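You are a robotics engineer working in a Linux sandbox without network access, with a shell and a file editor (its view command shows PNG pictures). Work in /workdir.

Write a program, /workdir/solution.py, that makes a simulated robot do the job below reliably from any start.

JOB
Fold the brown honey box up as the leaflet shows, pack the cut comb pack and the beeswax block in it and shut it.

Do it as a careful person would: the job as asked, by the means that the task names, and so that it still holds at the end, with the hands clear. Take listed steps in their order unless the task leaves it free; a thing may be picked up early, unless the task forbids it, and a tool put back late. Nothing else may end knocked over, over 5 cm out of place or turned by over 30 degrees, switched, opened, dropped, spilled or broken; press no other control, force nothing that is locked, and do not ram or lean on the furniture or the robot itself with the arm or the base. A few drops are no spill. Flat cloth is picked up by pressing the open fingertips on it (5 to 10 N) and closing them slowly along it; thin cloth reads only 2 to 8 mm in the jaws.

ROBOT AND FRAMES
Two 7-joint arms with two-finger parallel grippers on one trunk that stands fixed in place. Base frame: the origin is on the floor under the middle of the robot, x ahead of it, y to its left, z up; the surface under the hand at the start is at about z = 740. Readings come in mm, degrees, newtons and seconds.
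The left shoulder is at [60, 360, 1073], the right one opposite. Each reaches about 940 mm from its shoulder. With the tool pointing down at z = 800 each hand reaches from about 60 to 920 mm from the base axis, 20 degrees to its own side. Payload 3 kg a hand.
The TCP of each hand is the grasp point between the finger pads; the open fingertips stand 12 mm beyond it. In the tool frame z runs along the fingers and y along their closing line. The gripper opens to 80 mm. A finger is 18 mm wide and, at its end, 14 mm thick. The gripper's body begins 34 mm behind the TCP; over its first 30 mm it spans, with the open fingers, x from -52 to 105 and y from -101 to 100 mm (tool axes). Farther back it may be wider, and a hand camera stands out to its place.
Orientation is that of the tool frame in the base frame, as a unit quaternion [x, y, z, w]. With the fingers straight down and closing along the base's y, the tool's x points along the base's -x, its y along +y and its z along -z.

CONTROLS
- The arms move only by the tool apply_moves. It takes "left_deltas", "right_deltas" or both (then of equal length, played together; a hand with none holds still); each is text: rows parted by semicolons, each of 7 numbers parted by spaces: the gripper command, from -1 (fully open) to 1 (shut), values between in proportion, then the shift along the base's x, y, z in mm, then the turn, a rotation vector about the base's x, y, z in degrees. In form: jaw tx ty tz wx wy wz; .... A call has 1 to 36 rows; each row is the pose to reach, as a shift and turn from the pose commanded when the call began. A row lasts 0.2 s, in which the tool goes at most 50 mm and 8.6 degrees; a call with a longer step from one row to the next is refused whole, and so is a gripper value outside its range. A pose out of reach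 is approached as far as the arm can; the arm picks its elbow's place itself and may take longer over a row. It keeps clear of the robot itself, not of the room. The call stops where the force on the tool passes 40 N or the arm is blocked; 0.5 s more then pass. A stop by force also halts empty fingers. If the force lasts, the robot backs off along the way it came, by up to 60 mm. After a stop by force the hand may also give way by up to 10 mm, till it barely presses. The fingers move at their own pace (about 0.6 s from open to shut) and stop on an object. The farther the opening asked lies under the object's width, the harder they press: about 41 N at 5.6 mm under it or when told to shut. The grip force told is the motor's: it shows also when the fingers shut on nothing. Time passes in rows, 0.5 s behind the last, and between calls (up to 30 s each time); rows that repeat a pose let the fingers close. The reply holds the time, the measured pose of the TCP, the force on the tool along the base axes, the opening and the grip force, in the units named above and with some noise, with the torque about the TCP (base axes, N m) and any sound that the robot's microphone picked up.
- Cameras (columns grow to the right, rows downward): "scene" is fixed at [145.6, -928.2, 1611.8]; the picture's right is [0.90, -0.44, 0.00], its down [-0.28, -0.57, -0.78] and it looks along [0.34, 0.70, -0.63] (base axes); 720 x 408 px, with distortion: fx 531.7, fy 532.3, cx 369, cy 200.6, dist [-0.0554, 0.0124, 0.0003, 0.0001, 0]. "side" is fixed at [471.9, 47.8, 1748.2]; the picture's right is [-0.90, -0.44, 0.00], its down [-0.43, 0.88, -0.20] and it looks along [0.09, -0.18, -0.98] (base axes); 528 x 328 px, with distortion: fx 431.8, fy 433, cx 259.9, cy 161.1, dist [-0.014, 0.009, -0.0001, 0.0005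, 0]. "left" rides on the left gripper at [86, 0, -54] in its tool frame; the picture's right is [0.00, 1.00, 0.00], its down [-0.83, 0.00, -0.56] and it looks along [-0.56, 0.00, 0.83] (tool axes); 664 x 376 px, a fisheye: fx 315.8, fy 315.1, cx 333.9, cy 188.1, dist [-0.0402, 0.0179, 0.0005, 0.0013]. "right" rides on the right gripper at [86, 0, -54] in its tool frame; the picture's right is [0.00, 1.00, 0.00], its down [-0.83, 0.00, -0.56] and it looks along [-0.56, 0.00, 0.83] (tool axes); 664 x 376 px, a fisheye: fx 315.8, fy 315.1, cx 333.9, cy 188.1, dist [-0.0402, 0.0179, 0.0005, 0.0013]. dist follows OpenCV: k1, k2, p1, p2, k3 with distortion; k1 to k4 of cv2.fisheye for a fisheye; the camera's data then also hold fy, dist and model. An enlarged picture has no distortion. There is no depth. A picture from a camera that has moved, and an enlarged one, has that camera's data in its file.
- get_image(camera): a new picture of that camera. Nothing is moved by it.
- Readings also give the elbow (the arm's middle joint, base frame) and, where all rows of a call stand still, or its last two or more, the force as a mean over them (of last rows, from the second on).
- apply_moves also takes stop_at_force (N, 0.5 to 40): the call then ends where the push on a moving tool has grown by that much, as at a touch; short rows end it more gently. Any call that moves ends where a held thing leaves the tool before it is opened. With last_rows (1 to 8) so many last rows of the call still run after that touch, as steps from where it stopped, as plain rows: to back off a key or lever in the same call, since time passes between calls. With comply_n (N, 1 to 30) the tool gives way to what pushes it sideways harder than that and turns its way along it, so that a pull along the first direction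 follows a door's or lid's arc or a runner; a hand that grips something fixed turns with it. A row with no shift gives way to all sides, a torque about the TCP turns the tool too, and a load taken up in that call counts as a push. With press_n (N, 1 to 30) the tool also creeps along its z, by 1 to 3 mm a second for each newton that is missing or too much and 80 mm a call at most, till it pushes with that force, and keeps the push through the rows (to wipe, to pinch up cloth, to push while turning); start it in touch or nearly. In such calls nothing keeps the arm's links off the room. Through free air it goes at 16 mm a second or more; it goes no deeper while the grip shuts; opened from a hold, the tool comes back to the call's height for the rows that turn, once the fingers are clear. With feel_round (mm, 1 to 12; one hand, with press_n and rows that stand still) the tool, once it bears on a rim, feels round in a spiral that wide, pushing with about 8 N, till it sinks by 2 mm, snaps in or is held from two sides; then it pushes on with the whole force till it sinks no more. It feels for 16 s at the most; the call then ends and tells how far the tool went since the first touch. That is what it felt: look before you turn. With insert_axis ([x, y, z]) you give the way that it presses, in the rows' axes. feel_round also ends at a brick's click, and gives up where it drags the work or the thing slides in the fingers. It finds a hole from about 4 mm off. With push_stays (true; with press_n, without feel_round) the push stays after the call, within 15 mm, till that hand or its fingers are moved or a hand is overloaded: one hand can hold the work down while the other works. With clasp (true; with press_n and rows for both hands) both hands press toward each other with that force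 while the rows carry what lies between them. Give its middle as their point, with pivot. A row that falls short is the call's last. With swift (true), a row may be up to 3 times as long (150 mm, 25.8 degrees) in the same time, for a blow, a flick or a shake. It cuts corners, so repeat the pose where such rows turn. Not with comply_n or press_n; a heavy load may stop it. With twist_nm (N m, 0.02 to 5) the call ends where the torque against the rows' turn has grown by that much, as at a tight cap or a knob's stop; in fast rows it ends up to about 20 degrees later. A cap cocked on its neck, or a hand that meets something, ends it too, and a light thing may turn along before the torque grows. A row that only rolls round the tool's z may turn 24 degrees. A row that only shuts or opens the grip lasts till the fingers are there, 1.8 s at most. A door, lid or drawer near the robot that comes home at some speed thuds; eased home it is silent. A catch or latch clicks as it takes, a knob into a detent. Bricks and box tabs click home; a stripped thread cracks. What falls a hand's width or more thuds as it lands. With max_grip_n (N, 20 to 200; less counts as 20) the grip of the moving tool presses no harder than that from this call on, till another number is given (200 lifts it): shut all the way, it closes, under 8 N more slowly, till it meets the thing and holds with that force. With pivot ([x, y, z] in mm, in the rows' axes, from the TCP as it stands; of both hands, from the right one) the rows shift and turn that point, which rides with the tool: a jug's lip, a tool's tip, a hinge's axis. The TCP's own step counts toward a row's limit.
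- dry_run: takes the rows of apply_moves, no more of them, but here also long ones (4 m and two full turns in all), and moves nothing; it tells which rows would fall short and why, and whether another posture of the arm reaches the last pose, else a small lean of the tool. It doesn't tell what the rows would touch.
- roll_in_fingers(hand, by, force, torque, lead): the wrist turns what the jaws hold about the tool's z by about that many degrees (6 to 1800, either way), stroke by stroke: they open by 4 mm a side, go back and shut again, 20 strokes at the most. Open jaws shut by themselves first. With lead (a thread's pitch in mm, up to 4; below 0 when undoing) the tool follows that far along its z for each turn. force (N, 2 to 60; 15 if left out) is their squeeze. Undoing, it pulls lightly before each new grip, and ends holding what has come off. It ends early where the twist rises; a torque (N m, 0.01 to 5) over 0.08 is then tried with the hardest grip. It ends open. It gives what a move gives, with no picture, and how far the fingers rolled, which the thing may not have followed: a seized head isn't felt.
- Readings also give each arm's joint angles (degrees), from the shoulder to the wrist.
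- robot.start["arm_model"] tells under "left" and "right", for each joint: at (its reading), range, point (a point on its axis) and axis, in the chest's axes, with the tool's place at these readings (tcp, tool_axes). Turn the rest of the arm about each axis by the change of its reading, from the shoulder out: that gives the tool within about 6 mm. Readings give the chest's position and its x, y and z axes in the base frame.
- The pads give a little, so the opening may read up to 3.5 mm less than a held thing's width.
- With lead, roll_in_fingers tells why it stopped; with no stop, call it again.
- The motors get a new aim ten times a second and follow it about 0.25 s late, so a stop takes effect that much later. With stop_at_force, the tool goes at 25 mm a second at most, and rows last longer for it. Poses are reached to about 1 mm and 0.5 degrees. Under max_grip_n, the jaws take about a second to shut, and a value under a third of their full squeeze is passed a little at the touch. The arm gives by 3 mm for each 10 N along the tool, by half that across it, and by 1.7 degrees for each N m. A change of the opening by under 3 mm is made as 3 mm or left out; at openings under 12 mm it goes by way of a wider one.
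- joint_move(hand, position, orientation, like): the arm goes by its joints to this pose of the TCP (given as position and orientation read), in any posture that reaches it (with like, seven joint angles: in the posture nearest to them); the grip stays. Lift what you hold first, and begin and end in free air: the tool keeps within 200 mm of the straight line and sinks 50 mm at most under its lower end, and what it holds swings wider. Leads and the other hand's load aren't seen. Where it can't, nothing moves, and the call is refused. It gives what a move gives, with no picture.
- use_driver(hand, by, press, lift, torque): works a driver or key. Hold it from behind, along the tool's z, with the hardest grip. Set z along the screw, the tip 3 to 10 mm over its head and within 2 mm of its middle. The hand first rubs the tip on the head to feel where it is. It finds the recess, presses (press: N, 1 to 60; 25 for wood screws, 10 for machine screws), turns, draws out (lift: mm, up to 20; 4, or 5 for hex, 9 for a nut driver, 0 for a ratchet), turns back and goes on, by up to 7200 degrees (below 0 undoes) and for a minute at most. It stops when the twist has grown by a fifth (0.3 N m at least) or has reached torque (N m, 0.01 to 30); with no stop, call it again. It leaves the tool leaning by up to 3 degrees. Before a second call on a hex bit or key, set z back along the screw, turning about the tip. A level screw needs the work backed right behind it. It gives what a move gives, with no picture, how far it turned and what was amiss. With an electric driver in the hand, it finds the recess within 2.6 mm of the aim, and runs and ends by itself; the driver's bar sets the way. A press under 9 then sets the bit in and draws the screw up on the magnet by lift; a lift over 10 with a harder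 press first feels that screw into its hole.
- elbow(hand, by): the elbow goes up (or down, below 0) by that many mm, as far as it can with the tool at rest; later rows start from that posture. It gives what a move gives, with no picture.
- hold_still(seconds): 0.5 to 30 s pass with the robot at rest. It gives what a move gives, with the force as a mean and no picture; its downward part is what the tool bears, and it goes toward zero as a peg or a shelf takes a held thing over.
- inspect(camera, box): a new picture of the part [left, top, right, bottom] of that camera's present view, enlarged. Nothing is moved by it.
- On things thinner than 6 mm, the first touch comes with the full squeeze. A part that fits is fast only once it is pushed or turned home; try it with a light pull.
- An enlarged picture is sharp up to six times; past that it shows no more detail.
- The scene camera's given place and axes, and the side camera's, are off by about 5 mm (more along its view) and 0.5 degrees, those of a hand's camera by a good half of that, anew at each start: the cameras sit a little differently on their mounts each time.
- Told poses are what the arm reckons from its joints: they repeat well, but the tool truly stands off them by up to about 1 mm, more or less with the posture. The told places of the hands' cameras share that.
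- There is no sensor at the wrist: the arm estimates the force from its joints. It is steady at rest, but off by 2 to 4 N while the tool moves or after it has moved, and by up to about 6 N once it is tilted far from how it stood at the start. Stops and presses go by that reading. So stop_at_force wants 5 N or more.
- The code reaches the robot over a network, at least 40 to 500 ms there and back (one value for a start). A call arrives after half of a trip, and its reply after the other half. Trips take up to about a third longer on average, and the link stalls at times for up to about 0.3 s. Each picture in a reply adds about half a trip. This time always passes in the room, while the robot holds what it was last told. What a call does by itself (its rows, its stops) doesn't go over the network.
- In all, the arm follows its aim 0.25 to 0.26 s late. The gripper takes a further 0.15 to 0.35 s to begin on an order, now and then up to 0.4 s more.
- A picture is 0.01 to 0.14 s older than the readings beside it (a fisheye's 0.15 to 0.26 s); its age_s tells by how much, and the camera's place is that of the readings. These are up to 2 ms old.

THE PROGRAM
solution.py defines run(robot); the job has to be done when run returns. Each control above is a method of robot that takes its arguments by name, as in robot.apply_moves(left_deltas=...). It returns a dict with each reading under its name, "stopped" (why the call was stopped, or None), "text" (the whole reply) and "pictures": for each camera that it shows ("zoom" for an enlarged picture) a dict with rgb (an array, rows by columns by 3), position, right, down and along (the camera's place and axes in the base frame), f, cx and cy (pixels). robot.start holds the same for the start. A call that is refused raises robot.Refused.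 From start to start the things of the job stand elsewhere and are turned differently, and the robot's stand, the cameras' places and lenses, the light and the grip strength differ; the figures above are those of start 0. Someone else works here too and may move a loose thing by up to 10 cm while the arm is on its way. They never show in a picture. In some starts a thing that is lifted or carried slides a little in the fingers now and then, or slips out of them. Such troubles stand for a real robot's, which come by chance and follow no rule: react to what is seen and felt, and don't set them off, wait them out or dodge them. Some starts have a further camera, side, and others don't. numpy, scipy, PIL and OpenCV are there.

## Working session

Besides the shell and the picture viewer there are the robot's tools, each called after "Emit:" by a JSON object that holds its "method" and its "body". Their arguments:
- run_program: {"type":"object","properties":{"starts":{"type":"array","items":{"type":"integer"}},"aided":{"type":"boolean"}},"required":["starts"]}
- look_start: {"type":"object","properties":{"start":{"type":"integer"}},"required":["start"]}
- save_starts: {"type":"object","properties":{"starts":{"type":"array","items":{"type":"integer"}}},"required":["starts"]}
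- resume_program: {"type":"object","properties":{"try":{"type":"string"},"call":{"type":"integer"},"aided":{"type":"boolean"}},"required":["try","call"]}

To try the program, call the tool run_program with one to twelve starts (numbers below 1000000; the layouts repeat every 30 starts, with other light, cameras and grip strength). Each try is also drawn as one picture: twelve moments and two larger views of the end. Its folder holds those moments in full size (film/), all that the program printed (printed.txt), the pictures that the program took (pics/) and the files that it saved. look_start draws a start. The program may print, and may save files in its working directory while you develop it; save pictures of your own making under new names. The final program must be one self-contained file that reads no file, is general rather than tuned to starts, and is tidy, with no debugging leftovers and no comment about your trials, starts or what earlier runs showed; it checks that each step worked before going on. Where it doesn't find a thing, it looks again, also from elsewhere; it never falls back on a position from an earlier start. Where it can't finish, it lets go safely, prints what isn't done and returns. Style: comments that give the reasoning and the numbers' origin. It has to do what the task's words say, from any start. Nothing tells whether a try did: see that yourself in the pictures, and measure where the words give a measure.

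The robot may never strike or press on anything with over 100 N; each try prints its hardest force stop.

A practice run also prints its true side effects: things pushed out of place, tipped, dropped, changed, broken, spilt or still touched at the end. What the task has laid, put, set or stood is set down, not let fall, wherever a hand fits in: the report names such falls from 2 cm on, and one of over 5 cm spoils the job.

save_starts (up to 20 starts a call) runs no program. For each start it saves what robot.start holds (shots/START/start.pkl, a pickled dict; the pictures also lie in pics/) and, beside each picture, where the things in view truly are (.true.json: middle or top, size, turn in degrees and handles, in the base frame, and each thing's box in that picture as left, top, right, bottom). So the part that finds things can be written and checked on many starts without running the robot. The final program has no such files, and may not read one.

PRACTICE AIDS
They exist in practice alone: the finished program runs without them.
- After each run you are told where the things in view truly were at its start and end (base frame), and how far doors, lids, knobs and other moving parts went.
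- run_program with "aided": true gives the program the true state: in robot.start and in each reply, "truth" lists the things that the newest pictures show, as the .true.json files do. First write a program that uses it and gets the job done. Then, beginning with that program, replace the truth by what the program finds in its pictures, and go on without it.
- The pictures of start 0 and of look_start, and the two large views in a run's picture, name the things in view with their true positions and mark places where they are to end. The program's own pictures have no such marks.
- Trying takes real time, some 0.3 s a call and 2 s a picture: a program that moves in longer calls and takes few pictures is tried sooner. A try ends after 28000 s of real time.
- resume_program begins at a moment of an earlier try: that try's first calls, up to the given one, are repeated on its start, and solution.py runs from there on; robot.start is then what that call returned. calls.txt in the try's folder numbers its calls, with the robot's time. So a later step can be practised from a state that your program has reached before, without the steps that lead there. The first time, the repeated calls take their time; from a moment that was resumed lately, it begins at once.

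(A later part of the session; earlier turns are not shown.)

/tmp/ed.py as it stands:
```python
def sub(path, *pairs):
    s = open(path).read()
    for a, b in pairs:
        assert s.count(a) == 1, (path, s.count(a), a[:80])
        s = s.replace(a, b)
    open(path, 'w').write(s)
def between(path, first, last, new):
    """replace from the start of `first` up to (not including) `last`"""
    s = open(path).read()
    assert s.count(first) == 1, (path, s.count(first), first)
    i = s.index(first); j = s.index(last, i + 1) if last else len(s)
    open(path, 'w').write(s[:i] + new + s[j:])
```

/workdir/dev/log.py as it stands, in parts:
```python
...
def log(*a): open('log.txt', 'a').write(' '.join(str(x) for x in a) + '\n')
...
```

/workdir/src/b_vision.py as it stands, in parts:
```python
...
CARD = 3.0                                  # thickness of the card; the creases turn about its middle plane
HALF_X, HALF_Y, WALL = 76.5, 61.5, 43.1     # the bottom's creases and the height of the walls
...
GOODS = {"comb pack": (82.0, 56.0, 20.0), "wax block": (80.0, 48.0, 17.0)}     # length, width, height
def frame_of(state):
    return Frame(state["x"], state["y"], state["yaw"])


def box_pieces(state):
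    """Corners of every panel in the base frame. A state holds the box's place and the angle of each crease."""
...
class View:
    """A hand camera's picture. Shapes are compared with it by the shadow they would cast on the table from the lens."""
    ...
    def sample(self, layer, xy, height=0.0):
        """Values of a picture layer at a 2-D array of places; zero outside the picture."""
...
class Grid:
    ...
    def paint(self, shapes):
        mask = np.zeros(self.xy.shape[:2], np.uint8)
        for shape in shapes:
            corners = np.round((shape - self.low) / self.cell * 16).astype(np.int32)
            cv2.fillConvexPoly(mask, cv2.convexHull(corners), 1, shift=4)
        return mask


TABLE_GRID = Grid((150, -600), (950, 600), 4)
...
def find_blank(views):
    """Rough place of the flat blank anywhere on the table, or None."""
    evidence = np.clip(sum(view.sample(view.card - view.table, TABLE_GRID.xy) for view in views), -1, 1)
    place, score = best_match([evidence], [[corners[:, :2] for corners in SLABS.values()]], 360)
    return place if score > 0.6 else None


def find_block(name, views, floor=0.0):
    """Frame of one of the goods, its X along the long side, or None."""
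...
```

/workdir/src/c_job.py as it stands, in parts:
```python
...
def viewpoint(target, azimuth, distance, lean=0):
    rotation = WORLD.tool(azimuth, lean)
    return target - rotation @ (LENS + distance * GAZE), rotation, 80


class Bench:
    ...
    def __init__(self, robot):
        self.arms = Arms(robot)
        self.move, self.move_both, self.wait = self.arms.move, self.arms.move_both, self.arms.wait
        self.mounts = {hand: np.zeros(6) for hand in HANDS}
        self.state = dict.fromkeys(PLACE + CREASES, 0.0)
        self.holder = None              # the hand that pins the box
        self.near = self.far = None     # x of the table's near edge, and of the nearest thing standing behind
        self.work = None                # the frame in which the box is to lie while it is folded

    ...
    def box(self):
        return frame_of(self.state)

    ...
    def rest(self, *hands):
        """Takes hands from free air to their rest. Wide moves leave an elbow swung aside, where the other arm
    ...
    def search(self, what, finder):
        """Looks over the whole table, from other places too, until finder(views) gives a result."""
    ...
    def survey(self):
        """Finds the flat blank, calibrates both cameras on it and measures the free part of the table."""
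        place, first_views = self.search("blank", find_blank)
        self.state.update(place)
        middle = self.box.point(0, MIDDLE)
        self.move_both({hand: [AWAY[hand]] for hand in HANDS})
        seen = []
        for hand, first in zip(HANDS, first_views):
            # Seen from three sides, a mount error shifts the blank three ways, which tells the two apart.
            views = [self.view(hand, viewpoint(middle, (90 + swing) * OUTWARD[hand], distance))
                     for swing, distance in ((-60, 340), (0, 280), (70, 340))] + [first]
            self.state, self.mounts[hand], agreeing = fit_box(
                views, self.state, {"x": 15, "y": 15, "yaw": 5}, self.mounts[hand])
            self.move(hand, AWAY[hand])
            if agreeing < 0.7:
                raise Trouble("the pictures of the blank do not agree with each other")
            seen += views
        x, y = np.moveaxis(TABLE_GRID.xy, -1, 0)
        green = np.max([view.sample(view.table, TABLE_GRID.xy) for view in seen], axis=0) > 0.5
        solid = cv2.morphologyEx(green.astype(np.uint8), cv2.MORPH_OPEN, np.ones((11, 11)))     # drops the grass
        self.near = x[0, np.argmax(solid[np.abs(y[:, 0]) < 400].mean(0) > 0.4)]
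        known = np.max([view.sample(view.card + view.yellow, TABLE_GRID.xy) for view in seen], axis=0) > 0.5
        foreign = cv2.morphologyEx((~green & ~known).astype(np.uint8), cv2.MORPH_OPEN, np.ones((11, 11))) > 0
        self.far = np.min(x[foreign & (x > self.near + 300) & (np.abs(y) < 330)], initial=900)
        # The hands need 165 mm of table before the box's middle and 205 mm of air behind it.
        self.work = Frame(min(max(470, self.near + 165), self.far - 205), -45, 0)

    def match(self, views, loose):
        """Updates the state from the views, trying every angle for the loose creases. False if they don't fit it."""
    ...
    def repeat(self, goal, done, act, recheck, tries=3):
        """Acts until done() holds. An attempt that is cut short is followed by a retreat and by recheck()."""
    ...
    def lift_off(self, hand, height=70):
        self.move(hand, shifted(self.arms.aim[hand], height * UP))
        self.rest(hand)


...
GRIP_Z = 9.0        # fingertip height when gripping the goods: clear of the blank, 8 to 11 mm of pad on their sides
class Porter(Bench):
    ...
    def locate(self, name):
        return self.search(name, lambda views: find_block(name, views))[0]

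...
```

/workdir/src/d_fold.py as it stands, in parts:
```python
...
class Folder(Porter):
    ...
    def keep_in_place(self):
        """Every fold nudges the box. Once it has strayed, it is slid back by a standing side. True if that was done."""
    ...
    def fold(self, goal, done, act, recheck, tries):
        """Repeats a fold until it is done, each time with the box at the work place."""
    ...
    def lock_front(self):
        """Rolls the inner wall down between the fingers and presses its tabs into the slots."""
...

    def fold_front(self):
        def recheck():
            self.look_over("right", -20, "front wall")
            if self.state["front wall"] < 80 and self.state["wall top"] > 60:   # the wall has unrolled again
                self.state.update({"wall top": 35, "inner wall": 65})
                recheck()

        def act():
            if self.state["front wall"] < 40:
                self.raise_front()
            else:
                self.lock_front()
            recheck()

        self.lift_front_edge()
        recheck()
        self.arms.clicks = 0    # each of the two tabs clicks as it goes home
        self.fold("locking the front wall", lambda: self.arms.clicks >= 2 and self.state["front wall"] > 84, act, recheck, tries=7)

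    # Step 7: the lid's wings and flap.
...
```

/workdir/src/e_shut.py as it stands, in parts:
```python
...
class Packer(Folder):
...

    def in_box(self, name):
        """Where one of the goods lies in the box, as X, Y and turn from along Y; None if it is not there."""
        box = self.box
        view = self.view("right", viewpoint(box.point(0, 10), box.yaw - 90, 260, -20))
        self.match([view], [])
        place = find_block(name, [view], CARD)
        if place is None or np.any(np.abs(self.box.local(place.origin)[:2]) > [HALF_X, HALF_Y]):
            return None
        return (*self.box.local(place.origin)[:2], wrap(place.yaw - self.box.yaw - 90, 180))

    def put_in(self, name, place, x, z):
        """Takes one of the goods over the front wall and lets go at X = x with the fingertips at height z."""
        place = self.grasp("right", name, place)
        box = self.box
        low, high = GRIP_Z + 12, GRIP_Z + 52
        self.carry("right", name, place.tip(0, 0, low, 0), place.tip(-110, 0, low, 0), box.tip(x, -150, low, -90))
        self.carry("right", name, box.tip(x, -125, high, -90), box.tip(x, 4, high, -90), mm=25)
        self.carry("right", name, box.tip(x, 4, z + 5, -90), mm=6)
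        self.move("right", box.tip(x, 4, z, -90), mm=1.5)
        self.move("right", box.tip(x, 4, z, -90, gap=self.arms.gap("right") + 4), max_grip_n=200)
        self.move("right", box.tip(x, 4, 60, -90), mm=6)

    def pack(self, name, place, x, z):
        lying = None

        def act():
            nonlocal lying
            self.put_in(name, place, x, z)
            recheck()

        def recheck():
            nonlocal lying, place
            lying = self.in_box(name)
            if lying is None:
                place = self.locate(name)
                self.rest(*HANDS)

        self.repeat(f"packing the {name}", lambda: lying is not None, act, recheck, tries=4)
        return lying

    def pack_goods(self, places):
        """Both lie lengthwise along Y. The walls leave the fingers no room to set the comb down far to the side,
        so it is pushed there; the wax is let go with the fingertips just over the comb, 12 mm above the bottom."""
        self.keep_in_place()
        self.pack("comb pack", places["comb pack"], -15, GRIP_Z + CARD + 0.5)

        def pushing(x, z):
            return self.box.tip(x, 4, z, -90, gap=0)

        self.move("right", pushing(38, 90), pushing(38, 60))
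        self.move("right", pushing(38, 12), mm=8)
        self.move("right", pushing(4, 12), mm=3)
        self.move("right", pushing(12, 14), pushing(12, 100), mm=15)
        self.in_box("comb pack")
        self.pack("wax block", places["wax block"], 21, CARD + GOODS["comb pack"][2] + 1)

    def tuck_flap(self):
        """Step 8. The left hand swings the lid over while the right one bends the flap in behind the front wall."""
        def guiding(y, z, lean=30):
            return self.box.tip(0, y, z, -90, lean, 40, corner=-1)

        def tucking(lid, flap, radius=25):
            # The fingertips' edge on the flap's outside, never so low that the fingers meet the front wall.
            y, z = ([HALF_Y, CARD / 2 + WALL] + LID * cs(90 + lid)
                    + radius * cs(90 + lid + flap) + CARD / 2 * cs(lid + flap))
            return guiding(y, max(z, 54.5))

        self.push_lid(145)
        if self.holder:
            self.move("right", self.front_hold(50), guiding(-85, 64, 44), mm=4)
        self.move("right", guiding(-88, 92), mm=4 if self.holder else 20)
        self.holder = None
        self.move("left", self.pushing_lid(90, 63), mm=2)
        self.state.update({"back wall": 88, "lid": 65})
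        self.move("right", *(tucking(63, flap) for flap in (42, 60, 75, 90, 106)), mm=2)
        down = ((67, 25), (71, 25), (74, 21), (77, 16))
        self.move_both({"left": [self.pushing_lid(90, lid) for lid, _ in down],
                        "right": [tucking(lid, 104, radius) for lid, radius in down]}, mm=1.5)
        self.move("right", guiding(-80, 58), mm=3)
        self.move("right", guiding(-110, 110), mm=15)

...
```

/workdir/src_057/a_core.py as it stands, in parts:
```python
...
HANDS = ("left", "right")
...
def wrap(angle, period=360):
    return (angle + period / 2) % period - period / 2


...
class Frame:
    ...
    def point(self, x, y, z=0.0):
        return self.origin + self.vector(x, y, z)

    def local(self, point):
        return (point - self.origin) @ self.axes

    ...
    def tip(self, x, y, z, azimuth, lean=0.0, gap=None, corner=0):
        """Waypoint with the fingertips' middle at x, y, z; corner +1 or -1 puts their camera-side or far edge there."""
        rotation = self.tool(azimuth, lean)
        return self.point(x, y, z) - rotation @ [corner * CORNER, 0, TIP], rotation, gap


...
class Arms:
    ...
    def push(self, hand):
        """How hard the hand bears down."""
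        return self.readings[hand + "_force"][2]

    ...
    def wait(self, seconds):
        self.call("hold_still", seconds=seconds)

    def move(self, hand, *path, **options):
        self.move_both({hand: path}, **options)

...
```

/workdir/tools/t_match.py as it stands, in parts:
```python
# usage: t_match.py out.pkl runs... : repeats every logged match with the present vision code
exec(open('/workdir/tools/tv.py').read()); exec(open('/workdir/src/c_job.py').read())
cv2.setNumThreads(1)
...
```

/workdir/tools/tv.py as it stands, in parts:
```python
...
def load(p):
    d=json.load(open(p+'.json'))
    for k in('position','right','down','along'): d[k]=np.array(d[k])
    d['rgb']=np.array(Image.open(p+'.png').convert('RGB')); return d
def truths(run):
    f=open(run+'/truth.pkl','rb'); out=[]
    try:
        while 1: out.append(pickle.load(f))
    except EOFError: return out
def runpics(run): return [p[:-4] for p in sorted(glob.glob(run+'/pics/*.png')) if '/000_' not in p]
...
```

```bash
cd /workdir && cat > /tmp/p.py <<'E'
exec(open('tools/ed.py').read())
sub('src/d_fold.py',
("""    def fold_front(self):
        def recheck():
""","""    def seat_front(self):
        \"\"\"The tabs click about 1 mm before they are fully down. The fingertips press them home, one over each.\"\"\"
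        def pressing(z):
            return self.box.tip(0, -57, z, -90, gap=68)

        self.move("right", pressing(110), pressing(51))
        for z in (38, 36, 34.5, 33.5):      # arm and card together give 1 mm for every 2.3 N
            self.move("right", pressing(z), mm=1)
            if self.arms.push("right") > 27:
                break
        self.wait(2)
        self.move("right", pressing(52), mm=3)
        self.lift_off("right")
        self.state.update({"wall top": 87, "inner wall": 92})

    def fold_front(self):
        def locked():   # each of the two tabs clicks as it takes
            return self.arms.clicks >= 2 and self.state["front wall"] > 84

        def recheck():
"""),
("""                self.lock_front()
            recheck()
""","""                self.lock_front()
            recheck()
            if locked():
                self.seat_front()
"""),
("""        self.arms.clicks = 0    # each of the two tabs clicks as it goes home
        self.fold("locking the front wall", lambda: self.arms.clicks >= 2 and self.state["front wall"] > 84, act, recheck, tries=7)
""","""        self.arms.clicks = 0
        self.fold("locking the front wall", locked, act, recheck, tries=7)
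"""))
between('src/e_shut.py','    def in_box(self, name):','    def put_in(self','''    def look_inside(self):
        """Notes which of the goods lie in the box, and at which X and Y."""
        view = self.view("right", viewpoint(self.box.point(0, 10), self.box.yaw - 90, 260, -20))
        self.match([view], [])
        found = {name: find_block(name, [view], CARD) for name in GOODS}
        spots = {name: self.box.local(place.origin)[:2] for name, place in found.items() if place}
        self.packed = {name: spot for name, spot in spots.items() if np.all(np.abs(spot) < [HALF_X, HALF_Y])}

''')
between('src/e_shut.py','    def pack(self, name','    def tuck_flap(self','''    def pack(self, name, place, x, z):
        def recheck():
            nonlocal place
            self.look_inside()
            if name not in self.packed:
                place = self.locate(name)
                self.rest(*HANDS)

        def act():
            self.put_in(name, place, x, z)
            recheck()

        self.repeat(f"packing the {name}", lambda: name in self.packed, act, recheck, tries=4)

    def push_comb(self):
        """The shut fingers slide the comb pack to X = -38, which leaves a gap at the side for the lid's wing."""
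        y = self.packed.get("comb pack", (0, 4))[1]

        def pushing(x, z):
            return self.box.tip(x, y, z, -90, gap=0)

        self.move("right", pushing(38, 90), pushing(38, 60))
        self.move("right", pushing(38, 12), mm=8)
        self.move("right", pushing(4, 12), mm=3)
        self.move("right", pushing(12, 14), pushing(12, 100), mm=15)
        self.look_inside()

    def pack_goods(self, places):
        """Both lie lengthwise along Y. The walls leave the fingers no room to set the comb down far to the side,
        so it is pushed there; the wax is let go with the fingertips just over the comb, 12 mm above the bottom."""
        self.keep_in_place()
        self.pack("comb pack", places["comb pack"], -15, GRIP_Z + CARD + 0.5)
        self.repeat("pushing the comb pack aside", lambda: "comb pack" in self.packed and self.packed["comb pack"][0] < -32,
                    self.push_comb, self.look_inside)
        self.pack("wax block", places["wax block"], 21, CARD + GOODS["comb pack"][2] + 1)

''')
sub('src/c_job.py',("""        self.holder = None              # the hand that pins the box
""","""        self.holder = None              # the hand that pins the box
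        self.packed = {}                # where in the box each of the goods lies
"""))
E
cat tools/ed.py; python3 /tmp/p.py; sed -n '/def look_inside/,/def tuck_flap/p' src/e_shut.py | grep -n "def "; grep -h -A1 "SEE" runs/057_start*/log.txt | grep FIND | cut -c1-120 | head -40
```

```text
def sub(path, *pairs):
    s = open(path).read()
    for a, b in pairs:
        assert s.count(a) == 1, (path, s.count(a), a[:80])
        s = s.replace(a, b)
    open(path, 'w').write(s)
def between(path, first, last, new):
    """replace from the start of `first` up to (not including) `last`"""
    s = open(path).read()
    assert s.count(first) == 1, (path, s.count(first), first)
    i = s.index(first); j = s.index(last, i + 1) if last else len(s)
    open(path, 'w').write(s[:i] + new + s[j:])
1:    def look_inside(self):
9:    def put_in(self, name, place, x, z):
21:    def pack(self, name, place, x, z):
22:        def recheck():
29:        def act():
35:    def push_comb(self):
39:        def pushing(x, z):
48:    def pack_goods(self, places):
57:    def tuck_flap(self):
    FIND comb pack (array([526.4, -64.8]), 93) err [-0.6  0.2] -1.0
    FIND comb pack (array([503.4, -63.8]), 96) err [-0.6  2.2] 2.4
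    FIND wax block None
    FIND wax block (array([561. , -62.6]), 94) err [-1.  -0.6] 0.0
    FIND comb pack (array([456.4, -43.6]), 90) err [-1.6  0.4] 0.0
    FIND comb pack (array([434.4, -45.2]), 90) err [-0.6 -1.2] -1.0
    FIND wax block (array([492., -42.]), 90) err [-2.  0.] 0.0
    FIND comb pack (array([462. , -50.8]), 94) err [1.  2.2] 0.0
    FIND comb pack (array([441., -52.]), 96) err [1. 2.] 2.0
    FIND wax block (array([498., -48.]), 92) err [0. 1.] -1.0
    FIND comb pack (array([528. , -53.2]), 91) err [2.  0.8] -1.0
    FIND comb pack (array([507. , -54.8]), 91) err [2.  0.2] 0.0
    FIND wax block (array([565., -52.]), 90) err [2. 0.] -2.0
    FIND comb pack (array([463.4, -54. ]), 91) err [1.4 1. ] -0.8
    FIND comb pack (array([440.2, -57. ]), 90) err [ 0.2 -1. ] -2.0
    FIND wax block (array([499., -54.]), 92) err [ 0. -1.] 0.0
    FIND comb pack (array([444.4, -52.2]), 88) err [-0.6  0.8] -0.6
    FIND comb pack (array([423., -52.]), 92) err [0. 0.] 2.0
    FIND wax block (array([479.6, -52.2]), 89) err [-1.4 -0.2] 0.0
    FIND comb pack (array([459. , -60.2]), 92) err [ 0.  -0.2] -0.8
    FIND comb pack (array([435.6, -61.2]), 96) err [-0.4 -0.2] 2.0
    FIND wax block (array([493.6, -58.6]), 92) err [-0.4 -0.6] 0.2
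    FIND comb pack (array([472., -53.]), 94) err [-1.  3.] -0.6
    FIND comb pack (array([450. , -57.4]), 96) err [0.  0.6] 1.0
    FIND wax block (array([506.6, -51. ]), 94) err [-1.4  1. ] 0.4
    FIND comb pack (array([464.6, -50.4]), 88) err [0.6 0.6] 0.4
    FIND comb pack (array([442.4, -50.8]), 89) err [ 1.4 -0.8] 0.0
    FIND wax block (array([500.4, -50. ]), 89) err [ 0.4 -2. ] 0.8
    FIND comb pack (array([459., -54.]), 90) err [-1.  2.] 0.0
    FIND comb pack (array([436. , -54.8]), 93) err [0.  1.2] 3.0
    FIND wax block (array([493.8, -53.2]), 90) err [-0.2 -0.2] 0.0
    FIND comb pack (array([457.4, -44.4]), 91) err [-1.6 -0.4] 0.2
    FIND comb pack (array([434., -46.]), 90) err [-1. -1.] -1.0
    FIND wax block (array([490.4, -43. ]), 90) err [-2.6  0. ] -1.0
    FIND comb pack (array([472., -52.]), 97) err [-2. -1.] 1.0
    FIND comb pack (array([450. , -54.8]), 97) err [-1.  -1.8] 1.0
    FIND wax block (array([506.6, -45.4]), 96) err [-1.4 -0.4] 1.0
```

```bash
cd /workdir && cat > tools/t_inside.py <<'E'
exec(open('/workdir/tools/tv.py').read()); exec(open('/workdir/src/c_job.py').read())
def looks(run):
    f=open(run+'/looks.pkl','rb'); out=[]
    try:
        while 1: out.append(pickle.load(f))
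    except EOFError: return out
_bm=best_match; SC=[]
def best_match(*a):
    r=_bm(*a); SC.append(round(float(r[1]),2)); return r
for run in sys.argv[1:]:
    tt=truths(run); ns=[t[0] for t in tt]; T={t[0]:t for t in tt}; pp=runpics(run); P=dict(zip(ns,pp[-len(ns):])); out=run[-2:]
    for n,before,loose,after,mounts,nv in looks(run):
        if loose or after['lid']>50: continue
        v=View(load(P[n]),mounts['right']); B=frame_of(after); out+=' |'
        for name in GOODS:
            F=find_block(name,[v],CARD); out+=' %s %s %s'%(name[0],SC[-1],F and B.local(F.origin)[:2].round().astype(int))
    print(out)
E
python3 tools/t_inside.py runs/057_start* & cat tools/t_find.py | head -30; python3 tools/t_find.py 2>&1 | tail -32; wait
```

```text
exec(open('/workdir/tools/tv.py').read())
import os
ns={}
exec(open('/workdir/src_048/a_core.py').read()+open('/workdir/src_048/b_vision.py').read(), ns)
TN={'comb pack': 'cut comb pack', 'wax block': 'beeswax block'}
for run in sys.argv[1:]:
    tt=truths(run); T={t[0]:t for t in tt}; P=dict(zip([t[0] for t in tt],runpics(run)))
    lines=open(run+'/log.txt').read().split('\n')
    n=0; out=[]
    for l in lines:
        w=l.split()
        if w and w[0].isdigit(): n=int(w[0])
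        if 'FIND' in l and n in T:
            name='comb pack' if 'comb' in l else 'wax block'
            ps=[P[k] for k in [n]+([n-1] if n-1 in T else [])]
            t=T[n][3].get(TN[name]); fl=CARD if t and t['centre'][2]-740-GOODS[name][2]/2>2 else 0
            res=[]
            for V,f in ((ns['View'],ns['find_block']),(View,find_block)):
                F=f(name,[V(load(p),np.zeros(6)) for p in ps],fl)
                res.append('None' if F is None else '%.1f/%.0f'%(np.linalg.norm(F.origin[:2]-t['centre'][:2]),wrap(F.yaw-t['yaw'],180)))
            out.append('%s %s>%s'%(name[0],*res))
    print(run[-7:],' | '.join(out))
30 | c 0.89 [-15   3] w 0.36 None | c 0.89 [-38   6] w 0.36 None | c 0.9 [-37   5] w 0.33 None | c 0.9 [-39   4] w 1.0 [20  4]
35 | c 0.92 [-15   2] w 0.37 None | c 0.88 [-38   2] w 0.32 None | c 0.89 [-38   2] w 1.0 [20  5]
37 | c 0.82 [-14   4] w 0.37 None | c 0.82 [-35   4] w 0.31 None | c 0.79 [-35   5] w 1.0 [22  5]
39 | c 0.9 [-14   4] w 0.37 None | c 0.9 [-35   3] w 0.37 None | c 0.92 [-35   4] w 1.0 [23  4]
41 | c 0.92 [-14   3] w 0.38 None | c 0.92 [-37   1] w 0.36 None | c 0.93 [-36   2] w 1.0 [22  2]
42 | c 0.89 [-15   3] w 0.37 None | c 0.88 [-37   3] w 0.31 None | c 0.87 [-38   4] w 1.0 [20  4]
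44 | c 0.91 [-14   5] w 0.37 None | c 0.89 [-38   5] w 0.35 None | c 0.9 [-37   5] w 1.0 [21  5]
45 | c 0.94 [-15   4] w 0.4 None | c 0.94 [-37   2] w 0.35 None | c 0.93 [-37   2] w 1.0 [20  4]
47 | c 0.9 [-14   3] w 0.39 None | c 0.91 [-36   2] w 0.38 None | c 0.92 [-38   2] w 1.0 [22  4]
48 | c 0.88 [-15   4] w 0.38 None | c 0.85 [-37   4] w 0.34 None | c 0.85 [-38   4] w 1.0 [21  5]
49 | c 0.9 [-15   3] w 0.36 None | c 0.9 [-38   2] w 0.33 None | c 0.9 [-38   3] w 1.0 [19  5]
50 | c 0.94 [-15   1] w 0.37 None | c 0.9 [-37   0] w 0.34 None | c 0.88 [-38   2] w 0.99 [20  4]
```

```bash
cd /workdir && cat > tools/t_far.py <<'E'
exec(open('/workdir/tools/tv.py').read()); exec(open('/workdir/src/c_job.py').read())
import re
for run in sys.argv[1:]:
    pp=runpics(run); tt=truths(run); pp=pp[-len(tt):]
    seen=[View(load(p),np.zeros(6)) for p in pp[:8]]
    x, y = np.moveaxis(TABLE_GRID.xy, -1, 0)
    green = np.max([view.sample(view.table, TABLE_GRID.xy) for view in seen], axis=0) > 0.5
    solid = cv2.morphologyEx(green.astype(np.uint8), cv2.MORPH_OPEN, np.ones((11, 11)))
    near = x[0, np.argmax(solid[np.abs(y[:, 0]) < 400].mean(0) > 0.4)]
    known = np.max([view.sample(view.card + view.yellow, TABLE_GRID.xy) for view in seen], axis=0) > 0.5
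    foreign = cv2.morphologyEx((~green & ~known).astype(np.uint8), cv2.MORPH_OPEN, np.ones((11, 11))) > 0
    far = np.min(x[foreign & (x > near + 300) & (np.abs(y) < 330)], initial=900)
    b=find_blank(seen[:2]); c=tt[1][3]['brown honey box']
    print(run[-10:],near,far,re.search(r'near far (\S+) (\S+)',open(run+'/log.txt').read()).groups(), b and (b['x']-c['centre'][0],b['y']-c['centre'][1],wrap(b['yaw']-c['yaw'])))
E
python3 tools/t_far.py runs/057_start* & python3 tools/t_far.py runs/053_start*; wait
```

```text
053_start1 270 770 ('270', '770') (np.float64(-1.0), np.float64(2.0), -2.0)
53_start10 366 858 ('370', '858') (np.float64(-2.0), np.float64(4.0), 3.0)
53_start13 218 694 ('222', '694') (np.float64(2.0), np.float64(3.0), -1.0)
53_start16 370 882 ('370', '878') (np.float64(-1.0), np.float64(-7.0), -1.0)
053_start2 362 886 ('370', '878') (np.float64(1.0), np.float64(-7.0), -2.0)
53_start24 266 734 ('274', '730') (np.float64(-3.0), np.float64(5.0), -2.0)
053_start3 318 806 ('322', '802') (np.float64(0.0), np.float64(2.0), -1.0)
053_start4 266 790 ('270', '786') (np.float64(1.0), np.float64(0.0), 1.0)
053_start6 266 758 ('270', '758') (np.float64(0.0), np.float64(3.0), 1.0)
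053_start8 366 862 ('370', '866') (np.float64(-1.0), np.float64(1.0), 0.0)
57_start30 370 882 ('370', '874') (np.float64(-1.0), np.float64(-1.0), 2.0)
57_start35 266 794 ('270', '794') (np.float64(1.0), np.float64(1.0), 0.0)
57_start37 218 722 ('218', '718') (np.float64(-3.0), np.float64(4.0), 2.0)
57_start39 366 890 ('370', '890') (np.float64(-1.0), np.float64(1.0), -1.0)
57_start41 218 714 ('218', '714') (np.float64(-2.0), np.float64(2.0), 1.0)
57_start42 222 738 ('218', '746') (np.float64(-2.0), np.float64(1.0), -1.0)
57_start44 270 774 ('270', '774') (np.float64(1.0), np.float64(-1.0), 1.0)
57_start45 318 830 ('322', '834') (np.float64(-4.0), np.float64(0.0), 2.0)
57_start47 214 878 ('218', '862') (np.float64(5.0), np.float64(-3.0), -1.0)
57_start48 266 786 ('270', '718') (np.float64(3.0), np.float64(-1.0), 1.0)
57_start49 218 698 ('218', '698') (np.float64(0.0), np.float64(-1.0), 1.0)
57_start50 214 706 ('218', '706') (np.float64(-1.0), np.float64(4.0), -2.0)
```

```bash
cd /workdir && cat > /tmp/t4.py <<'E'
exec(open('/workdir/tools/tv.py').read()); exec(open('/workdir/src/c_job.py').read())
ims=[]
for run in ('runs/057_start48','runs/057_start47'):
    pp=runpics(run); tt=truths(run); pp=pp[-len(tt):]
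    seen=[View(load(p),np.zeros(6)) for p in pp[:8]]
    green = np.max([view.sample(view.table, TABLE_GRID.xy) for view in seen], axis=0) > 0.5
    known = np.max([view.sample(view.card + view.yellow, TABLE_GRID.xy) for view in seen], axis=0) > 0.5
    m=np.dstack([~green&~known,green,known]).astype(np.uint8)*200
    ims.append(cv2.resize(m[::-1],None,fx=1.25,fy=1.25,interpolation=0))
    ims.append(cv2.resize(np.array(Image.open(run+'/pics/000_scene.png').convert('RGB')),(660,375)) if glob.glob(run+'/pics/000_scene.png') else cv2.resize(seen[0].picture['rgb'],(660,375)))
Image.fromarray(np.vstack([np.hstack(ims[:2]),np.hstack(ims[2:])])).save('view/a.png')
E
python3 /tmp/t4.py
```

```text
(no output)
```

View /workdir/view/a.png

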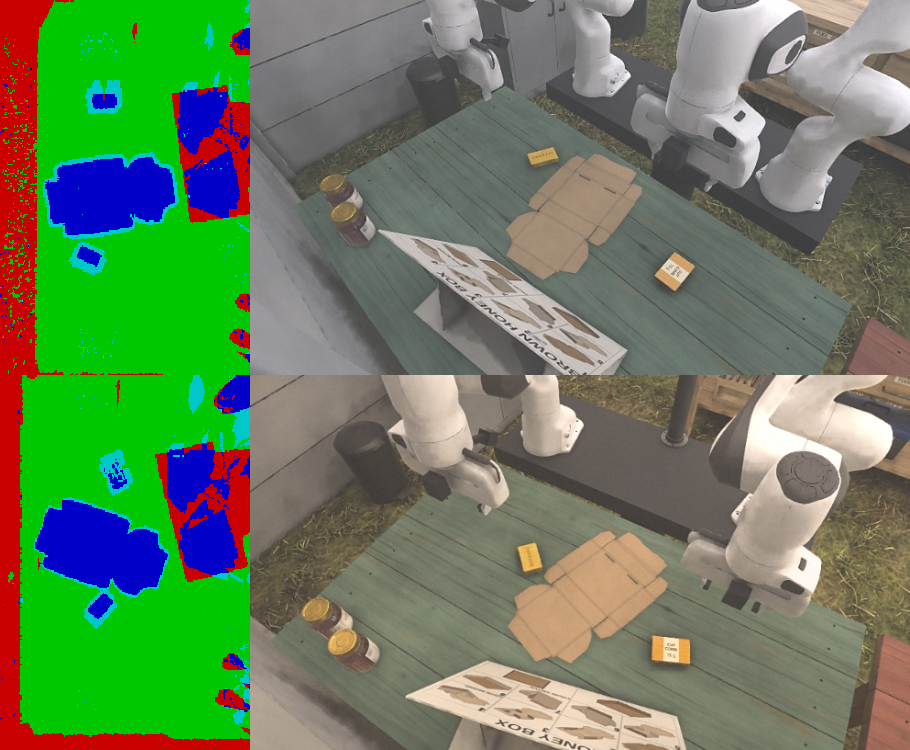

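```bash
cd /workdir && cat > /tmp/p.py <<'E'
exec(open('tools/ed.py').read())
between('src/c_job.py','        known = np.max([view.sample(view.card + view.yellow','        # The hands need 165','''        covered = ~green & (TABLE_GRID.paint([piece[:, :2] for piece in box_pieces(self.state)]) == 0)
        bulky = cv2.morphologyEx(covered.astype(np.uint8), cv2.MORPH_OPEN, np.ones((15, 15))) > 0      # drops the goods
        self.far = np.min(x[bulky & (x > self.near + 300) & (np.abs(y) < 220)], initial=900)
''')
sub('tools/t_far.py',("    known = np.max([view.sample(view.card + view.yellow, TABLE_GRID.xy) for view in seen], axis=0) > 0.5\n","    b=find_blank(seen[:2]); known=TABLE_GRID.paint([q[:,:2] for q in box_pieces({**FLAT,**b})])>0\n"),
("np.ones((11, 11))) > 0","np.ones((15, 15))) > 0"),("< 330","< 220"),("b and (b['x']-c['centre'][0],b['y']-c['centre'][1],wrap(b['yaw']-c['yaw']))","'work',min(max(470,near+165),far-205),[(t[3]['leaflet']['centre'],t[3]['leaflet']['yaw']) for t in tt[:1]]"))
E
python3 /tmp/p.py; python3 tools/t_far.py runs/057_start* > /tmp/o1 & python3 tools/t_far.py runs/053_start*; wait; cat /tmp/o1
```

```text
Traceback (most recent call last):
  File "/workdir/tools/t_far.py", line 14, in <module>
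    print(run[-10:],near,far,re.search(r'near far (\S+) (\S+)',open(run+'/log.txt').read()).groups(), 'work',min(max(470,near+165),far-205),[(t[3]['leaflet']['centre'],t[3]['leaflet']['yaw']) for t in tt[:1]])
                                                                                                                                              ~~~~^^^^^^^^^^^
KeyError: 'leaflet'
Traceback (most recent call last):
  File "/workdir/tools/t_far.py", line 14, in <module>
    print(run[-10:],near,far,re.search(r'near far (\S+) (\S+)',open(run+'/log.txt').read()).groups(), 'work',min(max(470,near+165),far-205),[(t[3]['leaflet']['centre'],t[3]['leaflet']['yaw']) for t in tt[:1]])
                                                                                                                                              ~~~~^^^^^^^^^^^
KeyError: 'leaflet'
```

```bash
cd /workdir && sed -i "s/\[(t\[3\]\['leaflet'\]\['centre'\],t\[3\]\['leaflet'\]\['yaw'\]) for t in tt\[:1\]\]/[(t[3]['leaflet']['centre'],t[3]['leaflet']['yaw']) for t in tt if 'leaflet' in t[3]][:1]/" tools/t_far.py; python3 tools/t_far.py runs/057_start* > /tmp/o1 & python3 tools/t_far.py runs/053_start*; wait; cat /tmp/o1
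```

```text
053_start1 270 762 ('270', '770') work 470 [([865.0, 108.0, 873.0], -94.0)]
53_start10 366 826 ('370', '858') work 531 [([943.0, 186.0, 873.0], -102.0)]
53_start13 218 662 ('222', '694') work 457 [([778.0, -125.0, 873.0], -104.0)]
53_start16 370 886 ('370', '878') work 535 []
053_start2 362 874 ('370', '878') work 527 []
53_start24 266 718 ('274', '730') work 470 [([819.0, 115.0, 873.0], -83.0)]
053_start3 318 806 ('322', '802') work 483 [([909.0, -27.0, 873.0], -85.0)]
053_start4 266 782 ('270', '786') work 470 [([879.0, -62.0, 873.0], -93.0)]
053_start6 266 758 ('270', '758') work 470 []
053_start8 366 846 ('370', '866') work 531 [([953.0, 142.0, 873.0], -96.0)]
57_start30 370 866 ('370', '874') work 535 []
57_start35 266 786 ('270', '794') work 470 [([885.0, -42.0, 873.0], -87.0)]
57_start37 218 710 ('218', '718') work 470 [([809.0, 86.0, 873.0], -86.0)]
57_start39 366 886 ('370', '890') work 531 [([980.0, 22.0, 873.0], -93.0)]
57_start41 218 706 ('218', '714') work 470 [([806.0, -30.0, 873.0], -88.0)]
57_start42 222 734 ('218', '746') work 470 [([837.0, 131.0, 873.0], -92.0)]
57_start44 270 766 ('270', '774') work 470 [([865.0, 147.0, 873.0], -83.0)]
57_start45 318 830 ('322', '834') work 483 []
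57_start47 214 674 ('218', '862') work 469 [([778.0, 160.0, 873.0], -76.0)]
57_start48 266 710 ('270', '718') work 470 [([809.0, 105.0, 873.0], -82.0)]
57_start49 218 694 ('218', '698') work 470 [([790.0, -17.0, 873.0], -92.0)]
57_start50 214 698 ('218', '706') work 470 [([798.0, -21.0, 873.0], -86.0)]
```

```bash
cd /workdir; ./mkd && python3 -c "
import ast;ast.parse(open('solution.py').read())" && timeout 300 python3 dev/smoke.py 5 2>&1 | tail -5
```

```text
raising the back wall: the fingers have slipped off the front wall
raising the back wall: the fingers have slipped off the front wall
raising the back wall: the fingers have slipped off the front wall
Stopped: no success with raising the back wall. Not done: raise the back wall, pack the goods, shut the lid.
time 1012.0999999999987 calls 557
```

Emit:
{"method": "run_program", "body": {"starts": [51,52,53,55,56,57,58,59,43,31,32,33], "aided": true}}

```text
start 51: the program ran to its end; ended at 1344 s after 540 calls; force stops 0; side effects: none; picture: runs/061_start51/film.png
truly, at the start (base frame, mm): brown honey box middle [472.0, 45.0, 741.0], turned 102.0 degrees; cut comb pack middle [326.0, 191.0, 750.0], turned 67.0 degrees; brown honey box inside top [470.0, 45.0, 743.0], turned 102.0 degrees; beeswax block middle [379.0, -202.0, 748.0], turned 102.0 degrees; lid middle [870.0, -360.0, 832.0], turned -78.0 degrees; brown honey box right front ear middle [535.0, 159.0, 741.0], turned to -0.0 degrees (shut 90.0, open 0.0); leaflet middle [816.0, 102.0, 873.0], turned -87.0 degrees; lid middle [850.0, -470.0, 832.0], turned -110.0 degrees; honey jar middle [870.0, -360.0, 788.0], turned -78.0 degrees; brown honey box right side middle [451.0, 141.0, 741.0], turned to 0.0 degrees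 (shut 90.0, open 0.0); brown honey box left front ear middle [575.0, -33.0, 741.0], turned to -0.0 degrees (shut 90.0, open 0.0); brown honey box inner wall middle [601.0, 73.0, 741.0], turned to 0.0 degrees (shut 90.0, open 0.0); brown honey box wall top middle [577.0, 68.0, 741.0], turned to -0.0 degrees (shut 90.0, open 0.0); brown honey box left side middle [492.0, -51.0, 741.0], turned to 0.0 degrees (shut 90.0, open 0.0); brown honey box front wall middle [553.0, 62.0, 741.0], turned to -0.0 degrees (shut 90.0, open 0.0); ball of twine middle [860.0, 460.0, 775.0], turned -90.0 degrees
truly, at the end (base frame, mm): brown honey box middle [476.0, -59.0, 741.0], turned 0.0 degrees; cut comb pack middle [439.0, -55.0, 753.0], turned 90.0 degrees; brown honey box inside top [476.0, -57.0, 743.0], turned 0.0 degrees; beeswax block middle [497.0, -53.0, 751.0], turned 90.0 degrees; brown honey box wall top middle [477.0, -118.0, 785.0], turned to 88.9 degrees (shut 90.0, open 0.0); brown honey box left front ear middle [427.0, -118.0, 763.0], turned to 89.5 degrees (shut 90.0, open 0.0); brown honey box front wall middle [477.0, -121.0, 763.0], turned to 89.3 degrees (shut 90.0, open 0.0); brown honey box inner wall middle [477.0, -114.0, 763.0], turned to 90.2 degrees (shut 90.0, open 0.0); brown honey box lid flap middle [477.0, -109.0, 765.0], turned to 85.7 degrees (shut 90.0, open 0.0); brown honey box right front ear middle [526.0, -117.0, 763.0], turned to 89.5 degrees (shut 90.0, open 0.0); brown honey box lid middle [476.0, -52.0, 783.0], turned to 93.9 degrees (shut 90.0, open 0.0); brown honey box left side middle [400.0, -59.0, 763.0], turned to 89.5 degrees (shut 90.0, open 0.0); brown honey box left lid wing middle [405.0, -55.0, 768.0], turned to 94.1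 degrees (shut 90.0, open 0.0); brown honey box right lid wing middle [548.0, -54.0, 768.0], turned to 90.2 degrees (shut 90.0, open 0.0); brown honey box right side middle [553.0, -59.0, 763.0], turned to 89.5 degrees (shut 90.0, open 0.0); brown honey box left back ear middle [424.0, -1.0, 763.0], turned to 89.3 degrees (shut 90.0, open 0.0)
truly, parts that move: brown honey box right front ear turns from 90 (shut) to 0 (open) degrees: -0 at the start, -28.3 to 144.6 on the way, 89.5 at the end; brown honey box right side turns from 90 (shut) to 0 (open) degrees: 0 at the start, 0 to 148.7 on the way, 89.5 at the end; brown honey box left front ear turns from 90 (shut) to 0 (open) degrees: -0 at the start, -28.9 to 149 on the way, 89.5 at the end; brown honey box inner wall turns from 90 (shut) to 0 (open) degrees: 0 at the start, -0.3 to 107.8 on the way, 90.2 at the end; brown honey box wall top turns from 90 (shut) to 0 (open) degrees: -0 at the start, -0.5 to 88.9 on the way, 88.9 at the end; brown honey box left side turns from 90 (shut) to 0 (open) degrees: 0 at the start, 0 to 148.9 on the way, 89.5 at the end; brown honey box front wall turns from 90 (shut) to 0 (open) degrees: -0 at the start, -0.1 to 96.2 on the way, 89.3 at the end; brown honey box right back ear turns from 90 (shut) to 0 (open) degrees: 0 at the start, -28.9 to 139.9 on the way, 89.3 at the end
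The box is folded, packed and shut.

start 52: the program ran to its end; ended at 1305 s after 617 calls; force stops 2, the hardest at 40 N; side effects: none; picture: runs/061_start52/film.png
truly, at the start (base frame, mm): brown honey box middle [468.0, 86.0, 741.0], turned -79.0 degrees; cut comb pack middle [522.0, 446.0, 750.0], turned 14.0 degrees; brown honey box inside top [470.0, 86.0, 743.0], turned -79.0 degrees; beeswax block middle [469.0, -136.0, 748.0], turned -147.0 degrees; brown honey box right lid wing middle [646.0, 32.0, 741.0], turned to 0.0 degrees (shut 90.0, open 0.0); brown honey box right back ear middle [569.0, 6.0, 741.0], turned to 0.0 degrees (shut 90.0, open 0.0); brown honey box left back ear middle [530.0, 198.0, 741.0], turned to 0.0 degrees (shut 90.0, open 0.0); brown honey box left lid wing middle [612.0, 204.0, 741.0], turned to 0.0 degrees (shut 90.0, open 0.0); brown honey box lid middle [627.0, 117.0, 741.0], turned to -0.0 degrees (shut 90.0, open 0.0); brown honey box lid flap middle [699.0, 132.0, 741.0], turned to 0.0 degrees (shut 90.0, open 0.0); leaflet middle [909.0, 114.0, 873.0], turned -91.0 degrees; brown honey box left side middle [449.0, 182.0, 741.0], turned to 0.0 degrees (shut 90.0, open 0.0); brown honey box back wall middle [550.0, 102.0, 741.0], turned to -0.0 degrees (shut 90.0, open 0.0); brown honey box right side middle [488.0, -11.0, 741.0], turned to 0.0 degrees (shut 90.0, open 0.0); brown honey box left front ear middle [366.0, 165.0, 741.0], turned to -0.0 degrees (shut 90.0, open 0.0); brown honey box right front ear middle [404.0, -27.0, 741.0], turned to -0.0 degrees (shut 90.0, open 0.0)
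truly, at the end (base frame, mm): brown honey box middle [492.0, -60.0, 741.0], turned 0.0 degrees; cut comb pack middle [455.0, -55.0, 753.0], turned 90.0 degrees; brown honey box inside top [492.0, -58.0, 743.0], turned 0.0 degrees; beeswax block middle [514.0, -55.0, 751.0], turned -90.0 degrees; brown honey box wall top middle [492.0, -118.0, 785.0], turned to 85.6 degrees (shut 90.0, open 0.0); brown honey box left front ear middle [442.0, -118.0, 763.0], turned to 89.5 degrees (shut 90.0, open 0.0); brown honey box front wall middle [492.0, -122.0, 763.0], turned to 89.3 degrees (shut 90.0, open 0.0); brown honey box lid flap middle [492.0, -110.0, 775.0], turned to 89.0 degrees (shut 90.0, open 0.0); brown honey box inner wall middle [492.0, -114.0, 764.0], turned to 93.4 degrees (shut 90.0, open 0.0); brown honey box right front ear middle [542.0, -118.0, 763.0], turned to 89.5 degrees (shut 90.0, open 0.0); brown honey box left lid wing middle [422.0, -56.0, 773.0], turned to 94.5 degrees (shut 90.0, open 0.0); brown honey box lid middle [492.0, -52.0, 788.0], turned to 89.6 degrees (shut 90.0, open 0.0); brown honey box left side middle [416.0, -59.0, 763.0], turned to 89.5 degrees (shut 90.0, open 0.0); brown honey box right lid wing middle [564.0, -56.0, 772.0], turned to 90.0 degrees (shut 90.0, open 0.0); brown honey box right side middle [569.0, -60.0, 763.0], turned to 89.5 degrees (shut 90.0, open 0.0); brown honey box left back ear middle [440.0, -1.0, 763.0], turned to 89.3 degrees (shut 90.0, open 0.0)
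truly, parts that move: brown honey box right lid wing turns from 90 (shut) to 0 (open) degrees: 0 at the start, 0 to 159.7 on the way, 90 at the end; brown honey box right back ear turns from 90 (shut) to 0 (open) degrees: 0 at the start, -24.6 to 141.2 on the way, 89.3 at the end; brown honey box left back ear turns from 90 (shut) to 0 (open) degrees: 0 at the start, -29.6 to 143.3 on the way, 89.3 at the end; brown honey box left lid wing turns from 90 (shut) to 0 (open) degrees: 0 at the start, 0 to 162.6 on the way, 94.5 at the end; brown honey box lid turns from 90 (shut) to 0 (open) degrees: -0 at the start, -0.2 to 92.8 on the way, 89.6 at the end; brown honey box lid flap turns from 90 (shut) to 0 (open) degrees: 0 at the start, 0 to 139.5 on the way, 89 at the end; brown honey box left side turns from 90 (shut) to 0 (open) degrees: 0 at the start, 0 to 148.9 on the way, 89.5 at the end; brown honey box back wall turns from 90 (shut) to 0 (open) degrees: -0 at the start, -0.2 to 90.6 on the way, 86.7 at the end
lifting the left side: stopped in row 5 (right hand): the force on the tool passed its limit at 40 N (the readings are from after the stop); the commanded pose is now the measured one
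folding the flap: stopped in row 16 (left hand): the force on the tool passed its limit at 40 N (the readings are from after the stop); the commanded pose is now the measured one
packing the comb pack: stopped in row 9 (right hand): the held thing left the tool; the commanded pose is now the measured one
The box is folded, packed and shut.

start 53: the program ran to its end; ended at 1214 s after 543 calls; force stops 1, the hardest at 40 N; side effects: none; picture: runs/061_start53/film.png
truly, at the start (base frame, mm): brown honey box middle [406.0, 117.0, 741.0], turned -151.0 degrees; cut comb pack middle [460.0, 320.0, 750.0], turned -146.0 degrees; brown honey box inside top [407.0, 115.0, 743.0], turned -151.0 degrees; beeswax block middle [314.0, -88.0, 748.0], turned 129.0 degrees; brown honey box left lid wing middle [563.0, 17.0, 741.0], turned to 0.0 degrees (shut 90.0, open 0.0); brown honey box lid flap middle [521.0, -88.0, 741.0], turned to 0.0 degrees (shut 90.0, open 0.0); brown honey box lid middle [485.0, -24.0, 741.0], turned to -0.0 degrees (shut 90.0, open 0.0); brown honey box left back ear middle [532.0, 93.0, 741.0], turned to 0.0 degrees (shut 90.0, open 0.0); leaflet middle [826.0, 124.0, 873.0], turned -94.0 degrees; brown honey box back wall middle [447.0, 44.0, 741.0], turned to -0.0 degrees (shut 90.0, open 0.0); brown honey box left front ear middle [450.0, 239.0, 741.0], turned to -0.0 degrees (shut 90.0, open 0.0); brown honey box right lid wing middle [409.0, -69.0, 741.0], turned to 0.0 degrees (shut 90.0, open 0.0); brown honey box left side middle [492.0, 165.0, 741.0], turned to 0.0 degrees (shut 90.0, open 0.0); brown honey box inner wall middle [342.0, 233.0, 741.0], turned to 0.0 degrees (shut 90.0, open 0.0); brown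 honey box right back ear middle [361.0, -3.0, 741.0], turned to 0.0 degrees (shut 90.0, open 0.0); brown honey box wall top middle [354.0, 211.0, 741.0], turned to -0.0 degrees (shut 90.0, open 0.0)
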